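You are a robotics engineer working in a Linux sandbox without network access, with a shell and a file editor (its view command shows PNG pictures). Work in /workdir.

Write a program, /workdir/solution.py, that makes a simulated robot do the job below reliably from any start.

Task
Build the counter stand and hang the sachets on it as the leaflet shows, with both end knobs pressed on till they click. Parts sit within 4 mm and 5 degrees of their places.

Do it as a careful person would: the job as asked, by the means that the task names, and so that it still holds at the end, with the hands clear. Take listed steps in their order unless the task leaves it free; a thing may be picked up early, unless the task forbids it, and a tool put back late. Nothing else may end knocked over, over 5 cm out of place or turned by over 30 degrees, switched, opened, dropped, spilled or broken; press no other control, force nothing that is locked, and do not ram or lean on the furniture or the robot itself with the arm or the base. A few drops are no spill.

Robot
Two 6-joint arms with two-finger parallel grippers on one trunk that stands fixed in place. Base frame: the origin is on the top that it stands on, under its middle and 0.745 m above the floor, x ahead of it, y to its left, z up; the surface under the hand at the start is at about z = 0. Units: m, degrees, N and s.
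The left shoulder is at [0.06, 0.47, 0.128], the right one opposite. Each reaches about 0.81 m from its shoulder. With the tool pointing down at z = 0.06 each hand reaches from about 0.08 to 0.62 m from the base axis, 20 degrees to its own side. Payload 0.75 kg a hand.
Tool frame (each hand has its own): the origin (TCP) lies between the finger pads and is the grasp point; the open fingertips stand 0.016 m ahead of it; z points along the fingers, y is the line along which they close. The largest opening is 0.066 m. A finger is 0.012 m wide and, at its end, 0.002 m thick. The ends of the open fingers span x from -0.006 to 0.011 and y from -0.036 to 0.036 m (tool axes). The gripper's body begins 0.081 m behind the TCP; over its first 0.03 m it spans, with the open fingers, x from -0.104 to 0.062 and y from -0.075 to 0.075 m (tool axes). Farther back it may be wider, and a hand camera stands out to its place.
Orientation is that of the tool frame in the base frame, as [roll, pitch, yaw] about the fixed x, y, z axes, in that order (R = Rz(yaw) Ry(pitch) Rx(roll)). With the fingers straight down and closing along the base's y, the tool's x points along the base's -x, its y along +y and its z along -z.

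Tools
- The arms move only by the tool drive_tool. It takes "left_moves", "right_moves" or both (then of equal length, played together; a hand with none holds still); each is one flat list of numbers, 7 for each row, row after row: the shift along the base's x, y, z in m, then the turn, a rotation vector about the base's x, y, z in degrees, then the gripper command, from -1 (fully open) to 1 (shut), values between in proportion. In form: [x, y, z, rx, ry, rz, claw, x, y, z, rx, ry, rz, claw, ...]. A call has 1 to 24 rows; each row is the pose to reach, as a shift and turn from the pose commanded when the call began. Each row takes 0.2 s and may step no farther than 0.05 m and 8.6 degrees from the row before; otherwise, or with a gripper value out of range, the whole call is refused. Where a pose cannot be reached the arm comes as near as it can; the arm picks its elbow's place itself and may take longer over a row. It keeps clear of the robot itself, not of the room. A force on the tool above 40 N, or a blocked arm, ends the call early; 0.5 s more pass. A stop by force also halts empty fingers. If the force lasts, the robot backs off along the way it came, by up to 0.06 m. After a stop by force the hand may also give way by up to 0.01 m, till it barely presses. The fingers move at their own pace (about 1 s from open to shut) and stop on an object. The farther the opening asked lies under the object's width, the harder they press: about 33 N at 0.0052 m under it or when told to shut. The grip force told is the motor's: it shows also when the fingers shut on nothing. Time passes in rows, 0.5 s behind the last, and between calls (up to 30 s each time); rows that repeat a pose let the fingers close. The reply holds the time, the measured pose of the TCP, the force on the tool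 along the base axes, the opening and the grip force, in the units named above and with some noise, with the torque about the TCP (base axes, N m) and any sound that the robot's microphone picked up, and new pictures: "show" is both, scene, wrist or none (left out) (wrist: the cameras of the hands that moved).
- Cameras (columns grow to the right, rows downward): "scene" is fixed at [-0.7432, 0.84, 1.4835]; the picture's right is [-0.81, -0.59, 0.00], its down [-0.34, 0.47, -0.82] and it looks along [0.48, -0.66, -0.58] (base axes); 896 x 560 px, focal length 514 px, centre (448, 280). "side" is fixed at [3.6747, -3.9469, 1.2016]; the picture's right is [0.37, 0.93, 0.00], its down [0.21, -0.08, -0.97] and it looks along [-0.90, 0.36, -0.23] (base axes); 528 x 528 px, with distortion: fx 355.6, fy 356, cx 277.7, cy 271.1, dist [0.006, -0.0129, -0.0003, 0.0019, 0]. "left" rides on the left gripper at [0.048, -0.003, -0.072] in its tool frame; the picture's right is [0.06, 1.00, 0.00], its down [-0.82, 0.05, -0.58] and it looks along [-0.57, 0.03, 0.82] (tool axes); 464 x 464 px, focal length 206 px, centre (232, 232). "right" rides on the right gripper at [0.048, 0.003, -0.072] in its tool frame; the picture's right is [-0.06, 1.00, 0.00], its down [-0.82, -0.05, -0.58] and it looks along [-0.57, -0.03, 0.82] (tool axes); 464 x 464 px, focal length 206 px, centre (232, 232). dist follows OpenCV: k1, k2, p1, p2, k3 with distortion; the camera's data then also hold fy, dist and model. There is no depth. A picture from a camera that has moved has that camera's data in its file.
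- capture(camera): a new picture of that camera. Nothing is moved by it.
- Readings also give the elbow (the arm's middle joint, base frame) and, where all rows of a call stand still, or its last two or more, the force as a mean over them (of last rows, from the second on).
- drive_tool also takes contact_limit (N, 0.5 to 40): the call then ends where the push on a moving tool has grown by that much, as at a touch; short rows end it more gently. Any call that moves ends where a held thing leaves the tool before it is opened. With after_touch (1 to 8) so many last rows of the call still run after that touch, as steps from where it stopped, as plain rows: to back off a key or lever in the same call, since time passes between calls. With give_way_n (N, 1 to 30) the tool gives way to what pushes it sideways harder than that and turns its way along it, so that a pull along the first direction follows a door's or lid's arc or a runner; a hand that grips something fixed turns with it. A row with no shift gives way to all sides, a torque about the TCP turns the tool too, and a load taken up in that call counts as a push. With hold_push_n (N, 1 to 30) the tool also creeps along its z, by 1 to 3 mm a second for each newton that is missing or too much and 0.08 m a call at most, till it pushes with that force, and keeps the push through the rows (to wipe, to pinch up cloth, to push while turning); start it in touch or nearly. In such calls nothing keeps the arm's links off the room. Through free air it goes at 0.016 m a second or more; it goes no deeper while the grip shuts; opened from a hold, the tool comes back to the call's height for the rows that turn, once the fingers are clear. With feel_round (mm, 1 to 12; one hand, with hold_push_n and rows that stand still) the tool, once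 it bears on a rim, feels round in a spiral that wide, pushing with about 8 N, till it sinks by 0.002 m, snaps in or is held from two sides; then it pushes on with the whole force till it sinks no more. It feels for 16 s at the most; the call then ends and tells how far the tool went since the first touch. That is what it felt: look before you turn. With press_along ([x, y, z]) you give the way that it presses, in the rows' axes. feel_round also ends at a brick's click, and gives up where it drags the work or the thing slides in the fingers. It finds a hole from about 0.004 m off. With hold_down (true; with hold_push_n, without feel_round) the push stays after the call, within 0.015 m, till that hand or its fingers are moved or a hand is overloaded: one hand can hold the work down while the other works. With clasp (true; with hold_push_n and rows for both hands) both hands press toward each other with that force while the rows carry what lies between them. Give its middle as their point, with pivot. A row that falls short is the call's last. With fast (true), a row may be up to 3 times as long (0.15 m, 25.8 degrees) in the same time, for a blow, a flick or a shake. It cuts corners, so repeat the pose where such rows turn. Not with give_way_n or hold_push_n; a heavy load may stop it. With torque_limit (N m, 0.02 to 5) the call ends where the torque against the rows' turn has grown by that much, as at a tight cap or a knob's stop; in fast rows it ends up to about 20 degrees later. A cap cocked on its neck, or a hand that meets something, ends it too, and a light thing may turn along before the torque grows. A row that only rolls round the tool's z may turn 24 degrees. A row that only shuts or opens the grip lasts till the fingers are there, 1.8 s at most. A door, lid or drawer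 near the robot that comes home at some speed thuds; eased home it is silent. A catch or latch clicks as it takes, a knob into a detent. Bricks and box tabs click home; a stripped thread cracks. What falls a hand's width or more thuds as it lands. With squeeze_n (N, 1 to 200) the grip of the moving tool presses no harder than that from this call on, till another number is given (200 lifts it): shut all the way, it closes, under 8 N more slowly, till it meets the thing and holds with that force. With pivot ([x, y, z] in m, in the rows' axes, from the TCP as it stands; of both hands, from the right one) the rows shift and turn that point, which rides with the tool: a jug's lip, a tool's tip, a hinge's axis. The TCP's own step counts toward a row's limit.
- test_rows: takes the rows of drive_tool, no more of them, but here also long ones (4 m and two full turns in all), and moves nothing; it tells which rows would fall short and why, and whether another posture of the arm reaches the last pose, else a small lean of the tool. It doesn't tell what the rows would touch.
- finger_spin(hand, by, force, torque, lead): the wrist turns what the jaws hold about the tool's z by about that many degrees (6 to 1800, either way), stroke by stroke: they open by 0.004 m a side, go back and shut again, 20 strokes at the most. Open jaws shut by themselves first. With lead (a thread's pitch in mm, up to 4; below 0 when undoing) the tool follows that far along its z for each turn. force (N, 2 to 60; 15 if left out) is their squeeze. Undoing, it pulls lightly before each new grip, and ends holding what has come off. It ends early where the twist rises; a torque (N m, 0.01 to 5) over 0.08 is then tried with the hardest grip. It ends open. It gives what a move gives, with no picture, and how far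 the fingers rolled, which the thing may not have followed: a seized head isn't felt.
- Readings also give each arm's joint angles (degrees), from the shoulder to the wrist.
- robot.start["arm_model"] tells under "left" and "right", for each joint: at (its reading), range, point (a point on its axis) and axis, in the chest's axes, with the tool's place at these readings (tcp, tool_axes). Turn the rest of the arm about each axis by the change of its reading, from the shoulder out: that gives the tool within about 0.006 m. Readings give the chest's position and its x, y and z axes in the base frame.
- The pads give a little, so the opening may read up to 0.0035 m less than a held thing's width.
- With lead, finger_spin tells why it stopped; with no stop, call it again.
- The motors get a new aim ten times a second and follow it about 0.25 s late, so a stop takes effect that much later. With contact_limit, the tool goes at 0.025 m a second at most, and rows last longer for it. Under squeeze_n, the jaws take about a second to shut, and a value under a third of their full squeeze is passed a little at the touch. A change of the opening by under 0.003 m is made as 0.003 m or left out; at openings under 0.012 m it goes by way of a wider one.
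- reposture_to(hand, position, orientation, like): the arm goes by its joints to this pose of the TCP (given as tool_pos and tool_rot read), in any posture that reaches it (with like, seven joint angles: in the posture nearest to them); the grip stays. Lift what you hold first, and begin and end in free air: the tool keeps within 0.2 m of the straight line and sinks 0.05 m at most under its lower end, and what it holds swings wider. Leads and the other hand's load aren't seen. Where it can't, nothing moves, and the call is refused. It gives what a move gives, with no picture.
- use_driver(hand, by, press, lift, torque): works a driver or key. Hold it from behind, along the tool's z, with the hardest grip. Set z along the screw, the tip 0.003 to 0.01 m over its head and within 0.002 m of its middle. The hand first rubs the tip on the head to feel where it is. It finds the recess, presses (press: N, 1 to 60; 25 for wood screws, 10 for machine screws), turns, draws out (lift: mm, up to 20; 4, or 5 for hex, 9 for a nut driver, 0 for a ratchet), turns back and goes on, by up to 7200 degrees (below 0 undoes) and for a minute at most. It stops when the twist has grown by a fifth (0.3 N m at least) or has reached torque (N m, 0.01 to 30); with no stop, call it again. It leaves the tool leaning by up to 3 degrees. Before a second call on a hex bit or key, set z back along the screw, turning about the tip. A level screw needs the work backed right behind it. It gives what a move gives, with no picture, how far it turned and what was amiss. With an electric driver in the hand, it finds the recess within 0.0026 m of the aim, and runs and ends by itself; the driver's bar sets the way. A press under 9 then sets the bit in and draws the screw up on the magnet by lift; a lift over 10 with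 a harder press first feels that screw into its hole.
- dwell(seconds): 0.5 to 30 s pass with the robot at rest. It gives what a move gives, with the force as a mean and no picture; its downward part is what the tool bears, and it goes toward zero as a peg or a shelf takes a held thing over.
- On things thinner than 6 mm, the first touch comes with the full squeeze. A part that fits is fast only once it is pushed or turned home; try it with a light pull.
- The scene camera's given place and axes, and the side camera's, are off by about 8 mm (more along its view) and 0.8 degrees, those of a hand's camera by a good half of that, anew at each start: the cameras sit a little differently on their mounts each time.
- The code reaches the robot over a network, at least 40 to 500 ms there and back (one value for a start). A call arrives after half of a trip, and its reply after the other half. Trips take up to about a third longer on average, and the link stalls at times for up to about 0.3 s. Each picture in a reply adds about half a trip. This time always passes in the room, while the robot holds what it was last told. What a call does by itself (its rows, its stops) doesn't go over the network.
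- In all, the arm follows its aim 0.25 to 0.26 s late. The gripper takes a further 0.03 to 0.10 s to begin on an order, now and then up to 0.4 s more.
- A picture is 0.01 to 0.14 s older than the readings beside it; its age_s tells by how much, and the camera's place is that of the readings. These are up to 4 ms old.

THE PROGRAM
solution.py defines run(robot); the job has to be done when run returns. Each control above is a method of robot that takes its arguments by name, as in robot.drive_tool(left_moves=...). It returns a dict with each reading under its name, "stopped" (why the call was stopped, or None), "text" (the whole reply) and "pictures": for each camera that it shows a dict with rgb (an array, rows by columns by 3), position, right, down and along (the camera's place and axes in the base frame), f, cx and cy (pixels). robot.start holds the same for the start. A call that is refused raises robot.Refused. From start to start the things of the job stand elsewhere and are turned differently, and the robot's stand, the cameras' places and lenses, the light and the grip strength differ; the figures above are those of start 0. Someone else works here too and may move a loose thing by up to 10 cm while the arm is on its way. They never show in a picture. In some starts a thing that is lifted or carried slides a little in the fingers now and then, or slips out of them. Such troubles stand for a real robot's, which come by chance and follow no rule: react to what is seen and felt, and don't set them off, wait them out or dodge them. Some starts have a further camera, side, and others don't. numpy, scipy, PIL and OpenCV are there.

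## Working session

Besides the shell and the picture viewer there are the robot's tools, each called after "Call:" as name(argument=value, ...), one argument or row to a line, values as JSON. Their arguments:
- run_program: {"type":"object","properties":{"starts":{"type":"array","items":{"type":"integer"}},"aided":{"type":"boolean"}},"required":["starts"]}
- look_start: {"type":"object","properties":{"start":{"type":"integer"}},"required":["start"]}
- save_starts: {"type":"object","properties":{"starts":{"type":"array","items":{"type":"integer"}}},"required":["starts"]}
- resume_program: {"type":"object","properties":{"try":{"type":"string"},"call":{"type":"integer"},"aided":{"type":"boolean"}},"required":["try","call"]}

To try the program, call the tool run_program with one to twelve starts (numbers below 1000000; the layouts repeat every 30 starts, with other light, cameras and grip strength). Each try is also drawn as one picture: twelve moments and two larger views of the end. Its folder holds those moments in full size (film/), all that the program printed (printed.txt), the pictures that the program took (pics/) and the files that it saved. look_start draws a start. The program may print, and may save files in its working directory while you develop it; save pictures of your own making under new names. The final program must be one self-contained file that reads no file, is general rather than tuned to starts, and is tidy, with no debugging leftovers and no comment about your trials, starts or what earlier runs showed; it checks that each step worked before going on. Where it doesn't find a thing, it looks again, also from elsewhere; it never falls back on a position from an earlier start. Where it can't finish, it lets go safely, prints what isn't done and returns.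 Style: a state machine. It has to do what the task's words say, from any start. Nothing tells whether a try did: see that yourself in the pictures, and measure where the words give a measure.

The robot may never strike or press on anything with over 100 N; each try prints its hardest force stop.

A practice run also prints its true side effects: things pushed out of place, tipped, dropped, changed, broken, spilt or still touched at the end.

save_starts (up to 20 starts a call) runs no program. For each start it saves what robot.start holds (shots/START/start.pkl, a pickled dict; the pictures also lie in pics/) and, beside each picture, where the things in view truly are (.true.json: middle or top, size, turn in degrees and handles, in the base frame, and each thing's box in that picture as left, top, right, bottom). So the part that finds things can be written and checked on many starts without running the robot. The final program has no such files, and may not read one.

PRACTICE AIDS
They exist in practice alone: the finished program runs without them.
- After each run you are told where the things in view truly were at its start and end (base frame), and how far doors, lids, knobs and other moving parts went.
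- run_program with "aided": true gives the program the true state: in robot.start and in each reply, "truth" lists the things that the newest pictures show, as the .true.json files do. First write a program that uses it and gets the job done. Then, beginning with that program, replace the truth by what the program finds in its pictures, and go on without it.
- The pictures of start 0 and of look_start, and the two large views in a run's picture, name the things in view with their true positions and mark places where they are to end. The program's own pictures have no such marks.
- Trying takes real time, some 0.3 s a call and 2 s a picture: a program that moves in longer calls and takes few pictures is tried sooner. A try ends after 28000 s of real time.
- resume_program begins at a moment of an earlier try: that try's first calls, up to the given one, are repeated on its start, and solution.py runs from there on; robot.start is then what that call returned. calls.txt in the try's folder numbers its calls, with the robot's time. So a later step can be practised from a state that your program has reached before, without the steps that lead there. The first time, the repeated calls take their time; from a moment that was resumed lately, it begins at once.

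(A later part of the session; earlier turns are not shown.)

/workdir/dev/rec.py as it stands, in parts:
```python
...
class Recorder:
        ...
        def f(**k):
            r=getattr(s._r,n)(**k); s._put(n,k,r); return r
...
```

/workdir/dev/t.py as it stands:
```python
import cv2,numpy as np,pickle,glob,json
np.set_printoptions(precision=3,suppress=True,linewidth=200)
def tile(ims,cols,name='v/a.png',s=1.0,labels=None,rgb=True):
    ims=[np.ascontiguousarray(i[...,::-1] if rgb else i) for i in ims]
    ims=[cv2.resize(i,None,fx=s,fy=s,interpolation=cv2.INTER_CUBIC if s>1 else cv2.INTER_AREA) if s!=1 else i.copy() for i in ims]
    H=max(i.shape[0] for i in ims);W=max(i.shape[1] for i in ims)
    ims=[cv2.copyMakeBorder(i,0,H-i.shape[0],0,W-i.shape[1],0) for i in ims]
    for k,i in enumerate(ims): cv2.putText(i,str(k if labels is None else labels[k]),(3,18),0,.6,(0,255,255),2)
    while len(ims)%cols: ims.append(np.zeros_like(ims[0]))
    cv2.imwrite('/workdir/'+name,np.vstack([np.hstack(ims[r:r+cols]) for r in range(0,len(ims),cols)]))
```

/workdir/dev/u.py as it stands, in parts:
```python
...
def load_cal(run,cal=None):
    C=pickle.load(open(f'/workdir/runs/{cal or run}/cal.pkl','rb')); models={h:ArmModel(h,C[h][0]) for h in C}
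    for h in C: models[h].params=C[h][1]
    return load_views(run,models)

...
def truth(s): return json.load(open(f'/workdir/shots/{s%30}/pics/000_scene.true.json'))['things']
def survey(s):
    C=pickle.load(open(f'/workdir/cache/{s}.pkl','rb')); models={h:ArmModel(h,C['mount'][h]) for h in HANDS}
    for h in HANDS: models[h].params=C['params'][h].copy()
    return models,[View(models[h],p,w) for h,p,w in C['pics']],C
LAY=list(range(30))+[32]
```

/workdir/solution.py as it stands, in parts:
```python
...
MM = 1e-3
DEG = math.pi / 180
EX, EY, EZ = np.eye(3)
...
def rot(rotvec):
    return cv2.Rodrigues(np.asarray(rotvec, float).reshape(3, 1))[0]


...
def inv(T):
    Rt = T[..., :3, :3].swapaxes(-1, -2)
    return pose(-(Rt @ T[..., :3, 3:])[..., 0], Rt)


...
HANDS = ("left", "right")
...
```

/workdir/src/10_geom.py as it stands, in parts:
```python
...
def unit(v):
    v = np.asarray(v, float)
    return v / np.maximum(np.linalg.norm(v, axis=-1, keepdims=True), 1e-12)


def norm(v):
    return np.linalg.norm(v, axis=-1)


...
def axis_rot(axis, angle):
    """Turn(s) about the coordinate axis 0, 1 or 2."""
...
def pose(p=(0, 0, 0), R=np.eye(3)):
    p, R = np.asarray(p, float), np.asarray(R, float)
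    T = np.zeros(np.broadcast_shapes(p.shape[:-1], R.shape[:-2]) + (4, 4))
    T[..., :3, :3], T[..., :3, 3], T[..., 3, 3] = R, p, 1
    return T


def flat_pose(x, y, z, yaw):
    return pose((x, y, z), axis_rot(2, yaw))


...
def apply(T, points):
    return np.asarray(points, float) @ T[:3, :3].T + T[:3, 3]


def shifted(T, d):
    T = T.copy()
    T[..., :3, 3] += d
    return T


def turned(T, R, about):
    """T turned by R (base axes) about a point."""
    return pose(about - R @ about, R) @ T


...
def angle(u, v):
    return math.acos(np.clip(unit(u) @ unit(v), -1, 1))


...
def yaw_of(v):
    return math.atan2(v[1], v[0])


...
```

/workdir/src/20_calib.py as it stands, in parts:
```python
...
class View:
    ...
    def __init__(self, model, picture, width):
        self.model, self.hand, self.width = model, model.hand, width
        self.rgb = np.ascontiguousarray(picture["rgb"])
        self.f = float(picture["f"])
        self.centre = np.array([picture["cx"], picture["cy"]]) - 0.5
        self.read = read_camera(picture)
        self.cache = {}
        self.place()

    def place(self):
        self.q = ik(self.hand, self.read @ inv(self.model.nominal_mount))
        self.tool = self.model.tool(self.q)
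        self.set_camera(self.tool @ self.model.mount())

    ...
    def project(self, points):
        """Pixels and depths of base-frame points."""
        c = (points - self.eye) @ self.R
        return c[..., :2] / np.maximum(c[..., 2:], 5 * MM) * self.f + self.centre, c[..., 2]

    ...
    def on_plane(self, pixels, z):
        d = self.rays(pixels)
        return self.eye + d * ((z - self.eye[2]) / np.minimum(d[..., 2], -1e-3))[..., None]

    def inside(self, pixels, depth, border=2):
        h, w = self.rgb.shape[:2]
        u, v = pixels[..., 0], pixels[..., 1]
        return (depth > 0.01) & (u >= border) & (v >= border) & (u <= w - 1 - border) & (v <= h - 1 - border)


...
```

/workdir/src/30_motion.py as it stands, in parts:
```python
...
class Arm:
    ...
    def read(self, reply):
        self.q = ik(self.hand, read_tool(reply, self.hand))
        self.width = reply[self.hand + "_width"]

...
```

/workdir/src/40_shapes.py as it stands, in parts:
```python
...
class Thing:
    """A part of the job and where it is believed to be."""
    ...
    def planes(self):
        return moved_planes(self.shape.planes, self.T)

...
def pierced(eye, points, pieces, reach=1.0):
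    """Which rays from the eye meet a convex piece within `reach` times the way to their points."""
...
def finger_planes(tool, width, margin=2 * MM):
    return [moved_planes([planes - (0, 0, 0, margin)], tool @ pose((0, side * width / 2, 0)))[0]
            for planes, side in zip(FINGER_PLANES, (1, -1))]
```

View /workdir/v/a.png

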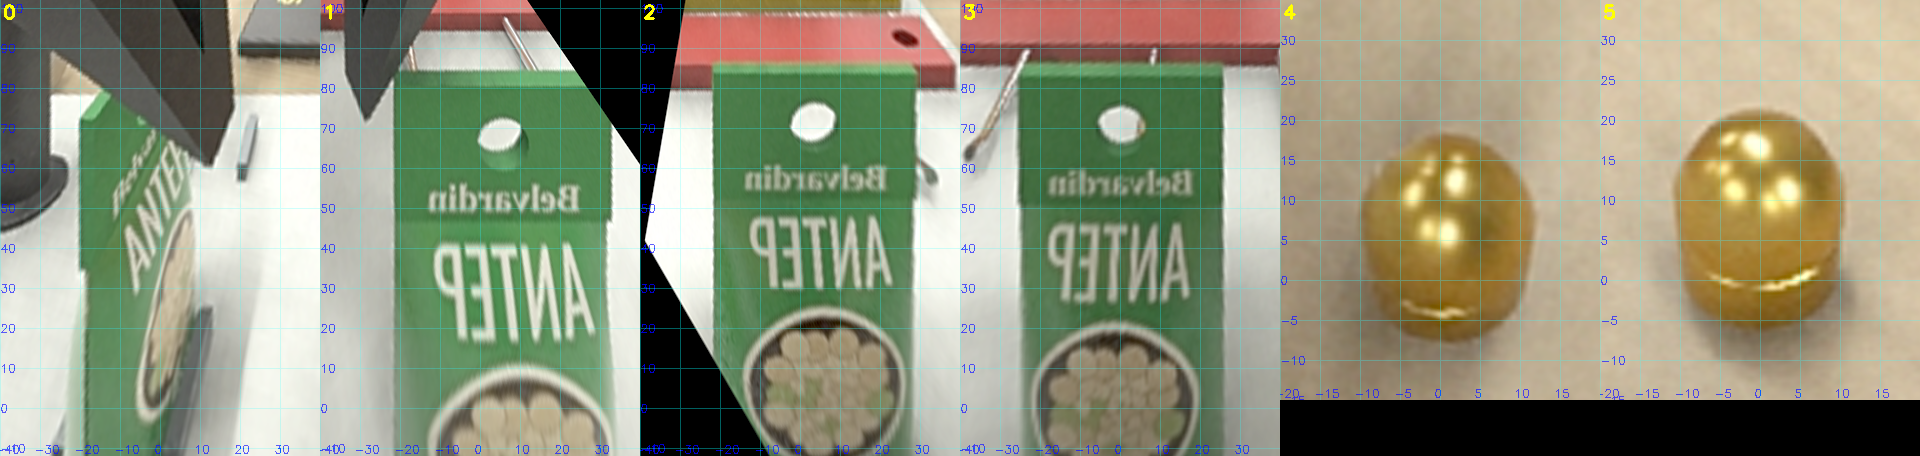

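```bash
cd /workdir; cat > /tmp/a.py <<'E'
exec(open('/workdir/dev/u.py').read())
G=np.array([(x,y,0) for x in np.arange(.04,.62,.012) for y in np.arange(-.5,.5,.012)])
def samp(v,P):
    px,z=v.project(P); ok=v.inside(px,z)&(z<.55); ok[ok]=~pierced(v.eye,P[ok],finger_planes(v.tool,v.width))
    p=np.round(px[ok]).astype(int); return v.rgb[p[:,1],p[:,0]].astype(float)
D={}; W=[]
for s in LAY:
    m,V,C=survey(s); w=[]
    for v in V:
        c=samp(v,G)+1; a,b=np.log(c[:,0]/c[:,1]),np.log(c[:,2]/c[:,1]); k=(a>.02)&(a<.45)&(b<-.12)&(b>-.7)&(c[:,1]>30)
        if k.sum()<40: continue
        wood=np.median(c[k],0); g=np.array([200,168,128])/wood; w.append((v.hand,wood))
        D.setdefault('wood',[]).append(c[k][::20]*g)
        for i,t in enumerate(truth(s)):
            n=t['name'].split()[0]; c0=np.array(t['centre']); R=axis_rot(2,t['yaw']*DEG)
            if t['tilt']>3: continue
            if 'sachet' in t['name']: P=np.array([(x,0,z) for x in(-.013,.013) for z in (.018,.026,.034)]); 
            elif n=='peg': P=np.array([(x,.023,.003) for x in(-.08,-.04,0,.04,.08)])
            elif n=='stand': P=np.array([(x,.02,-.004) for x in(-.08,-.04,0,.04,.08)])
            elif n=='header': P=np.array([(x,0,z) for x in(-.08,.08) for z in (-.015,0,.01)])
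            else: P=np.array([(0,0,z) for z in (-.03,-.01,.01)]); n='black' if i<3 else 'chrome'
            if 'sachet' in t['name'] and abs(unit(v.eye-c0)@R[:,1])<.35: continue
            D.setdefault(n,[]).append((samp(v,c0+P@R.T)+1)*g)
            if n=='peg': D.setdefault('tray',[]).append((samp(v,c0+np.array([(x,-.03,-.007) for x in(-.06,0,.06)])@R.T)+1)*g)
    W.append([s]+[np.r_[np.median([x for h,x in w if h==H],0).round(),np.std([np.log(x[1]) for h,x in w if h==H]).round(2),np.std([np.log(x[0]/x[2]) for h,x in w if h==H]).round(2)] for H in HANDS])
for w in W[::3]+[W[22]]: print(*w)
for n,c in D.items():
    c=np.vstack(c); hsv=cv2.cvtColor((c/255).astype('f4')[None],cv2.COLOR_RGB2HSV)[0]; h=hsv[:,0]; h=np.where(h>330,h-360,h)
    print(n.ljust(10),len(c),'hue',np.percentile(h,[10,25,50,75,90]).round(),'sat',np.percentile(hsv[:,1],[10,25,50,75,90]).round(2),'val',np.percentile(hsv[:,2],[10,25,50,75,90]).round(2))
m,V=load_cal('007_start17'); c=V[16].rgb[112:150:2,232:254:2].reshape(-1,3); hsv=cv2.cvtColor((c/255).astype('f4')[None],cv2.COLOR_RGB2HSV)[0]; print('knob',np.percentile(hsv,[10,25,50,75,90],axis=0).T,V[16].rgb[100,150])
E
python /tmp/a.py
```

```text
0 [202.   174.   135.     0.08   0.03] [210.   178.   136.     0.06   0.01]
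3 [204.   170.   128.     0.09   0.01] [231.   182.   136.     0.05   0.02]
6 [160.   140.   108.     0.07   0.02] [161.   142.   109.     0.06   0.01]
9 [172.   150.   116.     0.09   0.03] [148.   132.   104.     0.06   0.01]
12 [180.   154.   122.     0.07   0.02] [182.   158.   126.     0.07   0.01]
15 [198.   172.   136.     0.08   0.02] [205.   173.   133.     0.04   0.01]
18 [152.   132.   101.     0.09   0.02] [162.   142.   110.     0.05   0.01]
21 [164.   144.   116.     0.1    0.03] [164.   141.   114.     0.05   0.01]
24 [183.   158.   126.     0.07   0.02] [197.   164.   129.     0.03   0.01]
27 [183.   153.   112.     0.11   0.02] [192.   162.   118.     0.05   0.01]
32 [169.   152.   120.     0.08   0.02] [214.   158.   111.     0.06   0.04]
22 [174.   151.   117.     0.07   0.02] [104.    87.    66.     0.06   0.01]
wood       26850 hue [31. 32. 33. 34. 35.] sat [0.31 0.34 0.36 0.37 0.38] val [0.58 0.72 0.78 0.82 0.85]
stand      1390 hue [16. 23. 28. 32. 37.] sat [0.06 0.07 0.09 0.1  0.12] val [0.33 0.36 0.38 0.41 0.44]
black      1336 hue [23. 27. 31. 35. 40.] sat [0.11 0.16 0.21 0.26 0.33] val [0.2  0.21 0.24 0.27 0.37]
peg        2924 hue [2. 3. 3. 4. 5.] sat [0.56 0.59 0.61 0.63 0.65] val [0.69 0.74 0.78 0.82 0.86]
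tray       1793 hue [31. 35. 38. 42. 49.] sat [0.06 0.07 0.09 0.11 0.13] val [0.82 0.89 0.93 0.97 1.  ]
hazelnut   1071 hue [21. 22. 23. 23. 24.] sat [0.53 0.66 0.83 0.86 0.88] val [0.58 0.64 0.7  0.75 0.81]
chickpea   919 hue [219. 219. 220. 222. 225.] sat [0.24 0.42 0.61 0.66 0.68] val [0.38 0.41 0.46 0.53 0.62]
chrome     1360 hue [26. 31. 35. 40. 45.] sat [0.06 0.08 0.12 0.2  0.33] val [0.54 0.61 0.68 0.73 0.78]
raisin     1025 hue [283. 286. 290. 296. 307.] sat [0.22 0.33 0.51 0.55 0.57] val [0.31 0.34 0.38 0.44 0.55]
pistachio  1111 hue [ 95. 104. 112. 116. 118.] sat [0.28 0.39 0.51 0.53 0.56] val [0.32 0.36 0.4  0.44 0.55]
header     1494 hue [39. 41. 42. 43. 44.] sat [0.56 0.65 0.78 0.85 0.88] val [0.6  0.66 0.72 0.78 0.84]
knob [[35.778 36.885 38.889 41.455 44.692]
 [ 0.602  0.737  0.771  0.831  0.866]
 [ 0.42   0.506  0.557  0.616  0.82 ]] [202 178 138]
```

```bash
cd /workdir; python - <<'E'
s=open('src/20_calib.py').read()
s=s.replace('''        self.cache = {}
        self.place()
''','''        self.gain = np.ones(3, np.float32)
        self.screens = []
        self.place()
''')
s=s.replace('''    def inside(self, pixels, depth, border=2):''','''    def colours(self, pixels):
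        """Balanced colours (0..1) at a two-dimensional array of pixels."""
        samples = cv2.remap(self.rgb, pixels.astype(np.float32), None, cv2.INTER_LINEAR, borderMode=cv2.BORDER_REPLICATE)
        return samples * (self.gain / 255)

    def inside(self, pixels, depth, border=2):''')
open('src/20_calib.py','w').write(s)
E
cat > src/50_fit.py <<'E'
# ----------------------------------------------------------------------------
# Fitting.  A shape's outline is laid on the edges in one or more views.
# ----------------------------------------------------------------------------
WOOD = np.array([200, 168, 128], np.float32)
PAINTS = {      # middle hue, half its range; saturation from, to; value from, to
    "red": (3, 11, 0.40, 2, 0.25, 2), "orange": (22, 7, 0.58, 2, 0.3, 2), "yellow": (43, 9, 0.56, 2, 0.3, 2),
    "gold": (40, 9, 0.54, 2, 0.25, 2), "green": (115, 45, 0.24, 2, 0.12, 2), "blue": (220, 24, 0.28, 2, 0.12, 2),
    "purple": (290, 32, 0.26, 2, 0.12, 2), "black": (0, 999, -1, 0.5, -1, 0.31), "grey": (0, 999, -1, 0.21, 0.24, 0.54),
    "chrome": (0, 999, -1, 0.25, 0.36, 0.8), "white": (0, 999, -1, 0.2, 0.72, 9), "wood": (33, 8, 0.23, 0.5, 0.42, 2)}


def to_hsv(colours):
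    return cv2.cvtColor(np.ascontiguousarray(colours, np.float32), cv2.COLOR_RGB2HSV)


def likeness(paint, hsv):
    """How like a paint (0..1) each colour is."""
    hue, spread, s_low, s_high, v_low, v_high = PAINTS[paint]
    h, s, v = hsv[..., 0], hsv[..., 1], hsv[..., 2]
    margins = [(spread - np.abs((h - hue + 180) % 360 - 180)) / (2 + 0.3 * spread),
               np.minimum(s - s_low, s_high - s) / 0.12, np.minimum(v - v_low, v_high - v) / 0.1]
    return np.clip(0.5 + np.minimum.reduce(margins), 0, 1)


def hidden(view, points, pieces=()):
    """Which points the view's own fingers, the other hand or the given pieces hide."""
    return pierced(view.eye, points, [*finger_planes(view.tool, view.width), *view.screens, *pieces])


def wood_samples(view, loose):
    """The picture's own colours where it shows bare bench top."""
    grid = np.mgrid[8:view.rgb.shape[1]:12, 8:view.rgb.shape[0]:12].reshape(2, -1).T
    points = view.on_plane(grid, 0)
    keep = (np.abs(points[:, 0] - 0.33) < 0.3) & (np.abs(points[:, 1]) < 0.5)
    keep[keep] = ~hidden(view, points[keep])
    colours = view.rgb[grid[keep, 1], grid[keep, 0]].astype(np.float32).reshape(-1, 3)
    if not len(colours):
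        return colours
    h, s, v = to_hsv(colours[None] * view.gain / 255)[0].T
    return colours[(np.abs(h - 33) < 6 + 12 * loose) & (np.abs(s - 0.36) < 0.1 + 0.1 * loose) & (v > 0.5 - 0.35 * loose)]


def balance(view, usual):
    """Sets the view's gains so that the bench top has the colour WOOD."""
    view.gain = usual
    samples = wood_samples(view, loose=0.4)
    if len(samples) > 60:
        view.gain = WOOD / np.median(samples, 0)


def nudged(T, twist, about):
    return shifted(turned(T, rot(twist[3:]), about), twist[:3])


def freedom(across, up, tilt, turn):
    """Independent shifts and turns of a thing, one sigma each, as columns."""
    return np.diag([across, across, up, tilt, tilt, turn])


def outline(thing, T, view, others, most):
    """Visible outline samples: points, directions along and across, weights, which are painted."""
    shape, edges = thing.shape, thing.shape.edges
    sight = edges.point - apply(inv(T), view.eye)
    index = np.flatnonzero((np.sum(edges.face * sight, 1) < 0) != (np.sum(edges.other_face * sight, 1) < 0))
    pixels, depth = view.project(apply(T, edges.point[index]))
    across = np.cross(edges.along[index], unit(sight[index]))
    length = shape.SPACING * norm(across) * view.f / np.maximum(depth, 0.01)
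    shown = view.inside(pixels, depth, 5)
    if not shown.any():
        return None
    index, across, length = index[shown], unit(across[shown]), np.minimum(length[shown], 4)
    total = np.cumsum(length)
    picks = np.unique(np.searchsorted(total, np.arange(1.0, total[-1], max(3.0, total[-1] / most))))
    index, across = index[picks], across[picks]
    across *= np.sign(np.sum(across * edges.out[index], 1))[:, None]
    rim = ~edges.other_face[index].any(1)
    probe = edges.point[index] + np.where(rim[:, None], 2.5 * MM * edges.face[index], 0.8 * MM * across)
    eye = apply(inv(T), view.eye)
    keep = ~pierced(eye, probe, shape.planes) & ~hidden(view, apply(T, probe), others)
    keep &= rim | ~edges.painted[index] | ~pierced(eye, probe, shape.painted_planes, 3.0)
    if not keep.any():
        return None
    index = index[keep]
    return apply(T, edges.point[index]), edges.along[index] @ T[:3, :3].T, across[keep] @ T[:3, :3].T, edges.painted[index]


def in_front(view, thing, T, others):
    """The pieces of those other things that may hide some of this one."""
    middle, pieces = apply(T, thing.shape.middle) - view.eye, []
    for other in others:
        there = other.middle - view.eye
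        spread = math.asin(min(1, thing.shape.radius / norm(middle))) + math.asin(min(1, other.shape.radius / norm(there)))
        if other is not thing and angle(middle, there) < spread:
            pieces += other.planes()
    return pieces


class Trace:
    """The edges that lie across a thing's outline, up to `reach` pixels to either side."""

    def __init__(self, thing, T, views, others, reach, most=90):
        self.reach, self.about = reach, apply(T, thing.shape.middle)
        steps = np.arange(-reach - 3, reach + 4)
        rows, profiles, painted, self.owner, self.points = [np.zeros((0, 6))], [], [], [], []
        for k, view in enumerate(views):
            seen = outline(thing, T, view, in_front(view, thing, T, others), most)
            if seen is None:
                continue
            points, along, across, is_painted = seen
            pixels, depth = view.project(points)
            way = unit(view.project(points + 0.1 * MM * along)[0] - pixels)
            normal = np.column_stack([way[:, 1], -way[:, 0]])
            scale = np.sum((view.project(points + 0.1 * MM * across)[0] - pixels) * normal, 1) / (0.1 * MM)
            line = pixels[:, None] + (normal * np.sign(scale)[:, None])[:, None] * steps[:, None]
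            profiles.append(sum(view.colours(line + side * way[:, None]) for side in (-1.0, 0.0, 1.0)) / 3)
            rows.append(np.hstack([across, np.cross(points - self.about, across)]) * np.abs(scale)[:, None])
            painted.append(is_painted)
            self.owner += [k] * len(points)
            self.points.append(points)
        self.J, self.owner = np.vstack(rows), np.array(self.owner, int)
        self.count = len(self.J)
        if self.count:
            self.find_edges(np.vstack(profiles), np.concatenate(painted), thing.colour)

    def find_edges(self, profiles, painted, paint):
        slope = norm(profiles[:, 2:] - profiles[:, :-2]) / (0.25 + profiles[:, 1:-1].mean(2))
        before, here, after = slope[:, 1:-3], slope[:, 2:-2], slope[:, 3:-1]
        peak = (here > before) & (here >= after)
        self.place = np.arange(-self.reach, self.reach + 1) + 0.5 * (after - before) / np.maximum(
            2 * here - before - after, 1e-6) * peak
        hsv = to_hsv(profiles)
        like = np.where(painted[:, None], likeness(paint, hsv), likeness("chrome", hsv))
        inner = np.maximum.reduce([like[:, :-6], like[:, 1:-5], like[:, 2:-4]])
        outer = np.minimum(like[:, 5:-1], like[:, 6:])
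        floor = np.where(painted & (paint != "chrome"), 0.08, 0.35)[:, None]
        self.strength = peak * (1 - np.exp(-(here / 0.13) ** 2)) * (floor + (1 - floor) * inner * (1 - 0.85 * outer))

    def match(self, twist, sigma):
        """Per sample, the likeliest edge after a twist: its weight and how far off it is."""
        miss = self.place - (self.J @ twist)[:, None]
        weight = self.strength * np.exp(-0.5 * (miss / sigma) ** 2)
        best = np.arange(self.count), weight.argmax(1)
        return weight[best], miss[best]

    def scores(self, twists, sigma):
        """Mean edge strength under each of many twists (rows)."""
        kernel = np.exp(-0.5 * (np.arange(-8, 9) / sigma) ** 2)
        table = np.minimum(ndimage.convolve1d(self.strength, kernel, axis=1, mode="constant"), 1)
        table = np.pad(table, ((0, 0), (1, 1))).astype(np.float32)
        column = np.clip(np.rint(twists @ self.J.T) + self.reach + 1, 0, table.shape[1] - 1).astype(np.int32)
        return table.ravel()[column + np.arange(self.count, dtype=np.int32) * table.shape[1]].mean(1)


Fit = namedtuple("Fit", "T score count")
DRAWS = np.random.default_rng(0).standard_normal((400, 6))


def fit(thing, T, views, free, others=(), search=True):
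    """The pose near T (within a few times `free`) that lays the outline best on the edges."""
    start, about, x = T, apply(T, thing.shape.middle), np.zeros(free.shape[1])
    if not views:
        return Fit(T, 0.0, 0)
    for spread in (1.2, 0.4) if search else ():
        size = norm(norm(free[:3])) + 0.6 * thing.shape.radius * norm(norm(free[3:]))
        pixels = spread * size * max(v.f / max(norm(about - v.eye), 0.07) for v in views)
        trace = Trace(thing, T, views, others, int(np.clip(1.8 * pixels, 4, 45)), most=50)
        if trace.count < 6:
            return Fit(start, 0.0, 0)
        step = np.zeros_like(x)
        for shrink in (1.0, 0.5, 0.25):
            tries = np.vstack([step, step + spread * shrink * DRAWS[:, :len(x)]])
            scores = trace.scores(tries @ free.T, np.clip(0.22 * pixels * shrink, 1, 4))
            step = tries[np.argmax(scores - 0.004 * np.sum((x + tries) ** 2, 1))]
        x = x + step
        T = nudged(start, free @ x, about)
    for sigmas in ((2.0, 1.5, 1.2), (1.2, 1.0, 0.8)):
        trace = Trace(thing, T, views, others, 5)
        if trace.count < 6:
            return Fit(start, 0.0, 0)
        A, step = trace.J @ free, np.zeros_like(x)
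        for sigma in sigmas:
            weight, miss = trace.match(free @ step, sigma)
            step += np.linalg.solve(A.T * weight @ A + np.eye(len(x)), A.T @ (weight * miss) - x - step)
        x = x + step
        T = nudged(start, free @ x, about)
    return Fit(T, float(trace.match(free @ step, 1.0)[0].mean()), trace.count)
E
cat >> dev/u.py <<'E'
def balance_all(V):
    for h in HANDS:
        W=[v for v in V if v.hand==h]
        if not W: continue
        g=WOOD/np.median(np.vstack([wood_samples(v,1) for v in W]),0)
        for v in W: balance(v,g)
def overlay(v,things,s=3,around=None,size=None,others=()):
    im=cv2.resize(np.uint8(255*np.clip(v.rgb*v.gain/255,0,1)**.8),None,fx=s,fy=s,interpolation=cv2.INTER_CUBIC)
    for t in things:
        o=outline(t,t.T,v,in_front(v,t,t.T,others),400)
        if o is None: continue
        for p in (v.project(o[0])[0]+.5)*s-.5: cv2.circle(im,tuple(np.int32(np.round(p*8))),6,(0,255,255),-1,cv2.LINE_AA,3)
    if around is not None:
        c,z=v.project(np.array(around)); r=int(size*v.f/max(z,.03)*s); c=np.int32(c*s)
        im=cv2.resize(cv2.getRectSubPix(im,(2*r,2*r),(float(c[0]),float(c[1]))),(300,300),interpolation=cv2.INTER_AREA if r>150 else cv2.INTER_CUBIC)
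    return im
E
cat > /tmp/a.py <<'E'
exec(open('/workdir/dev/u.py').read())
m,V=load_cal('007_start17'); V=V[2:]; balance_all(V)
lie=lambda x,y,z,yaw:flat_pose(x,y,z,yaw*DEG)@pose((0,0,0),axis_rot(1,math.pi/2))@pose((0,0,-.068))
TH=[Thing(FOOT,'grey',flat_pose(.416,0,0,177*DEG)),Thing(RAIL,'red',flat_pose(.44,-.31,.008,math.pi)),Thing(HEADER,'yellow',flat_pose(.484,-.31,.008,math.pi)),Thing(SACHET,'green',flat_pose(.326,-.274,.008,0)),Thing(POST,'black',flat_pose(.256,-.22,.008,0)),Thing(POST,'chrome',lie(.166,-.112,.015,139)),Thing(KNOB,'gold',flat_pose(.179,.345,0,0))]
ims=[]
for t in TH:
    t0=time.time(); f=fit(t,t.T,V,freedom(.005,.002,1.5*DEG,4*DEG),TH); t.T=f.T
    print(t,f.T[:3,3]*1000,np.round(yaw_of(f.T[:3,0])/DEG,1),'tilt',round(angle(f.T[:3,2],EZ)/DEG,1),round(f.score,2),f.count,round(time.time()-t0,2))
pickle.dump([(t.shape.kind,t.colour,t.T) for t in TH],open('/tmp/th.pkl','wb'))
P=lambda i,p:apply(TH[i].T,np.array(p)*MM)
for k,p,r in [(3,P(0,(0,115,15)),.03),(4,P(0,(0,115,15)),.03),(5,P(1,(35,-93,5)),.04),(8,P(1,(10,-110,5)),.04),(10,P(2,(0,-105,25)),.045),(10,P(2,(0,105,25)),.045),(9,P(3,(0,0,55)),.05),(5,P(3,(0,0,45)),.05),(12,P(3,(0,0,45)),.05),(11,P(4,(0,0,115)),.035),(2,P(5,(0,0,15)),.03),(2,P(5,(0,0,115)),.03),(1,P(5,(0,0,15)),.03),(14,P(6,(0,0,10)),.02),(13,P(6,(0,0,10)),.02)]:
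    ims.append(overlay(V[k],TH,4,p,r,TH))
tile(ims,5)
E
python /tmp/a.py
```

```text
grey foot [416.335   9.021  -0.35 ] 177.4 tilt 0.2 0.48 736 0.07
red rail [ 438.505 -308.01     8.634] -179.9 tilt 0.8 0.68 788 0.07
yellow header [ 482.59  -307.781    8.135] -179.8 tilt 1.2 0.7 516 0.06
green sachet [ 326.068 -272.175    7.431] 0.5 tilt 0.3 0.52 366 0.05
black post [ 255.885 -218.605    7.522] 1.2 tilt 0.5 0.63 251 0.05
chrome post [ 216.284 -156.315   14.422] -138.8 tilt 89.9 0.38 346 0.05
gold knob [178.681 343.665   1.406] -0.8 tilt 0.5 0.82 60 0.03
```

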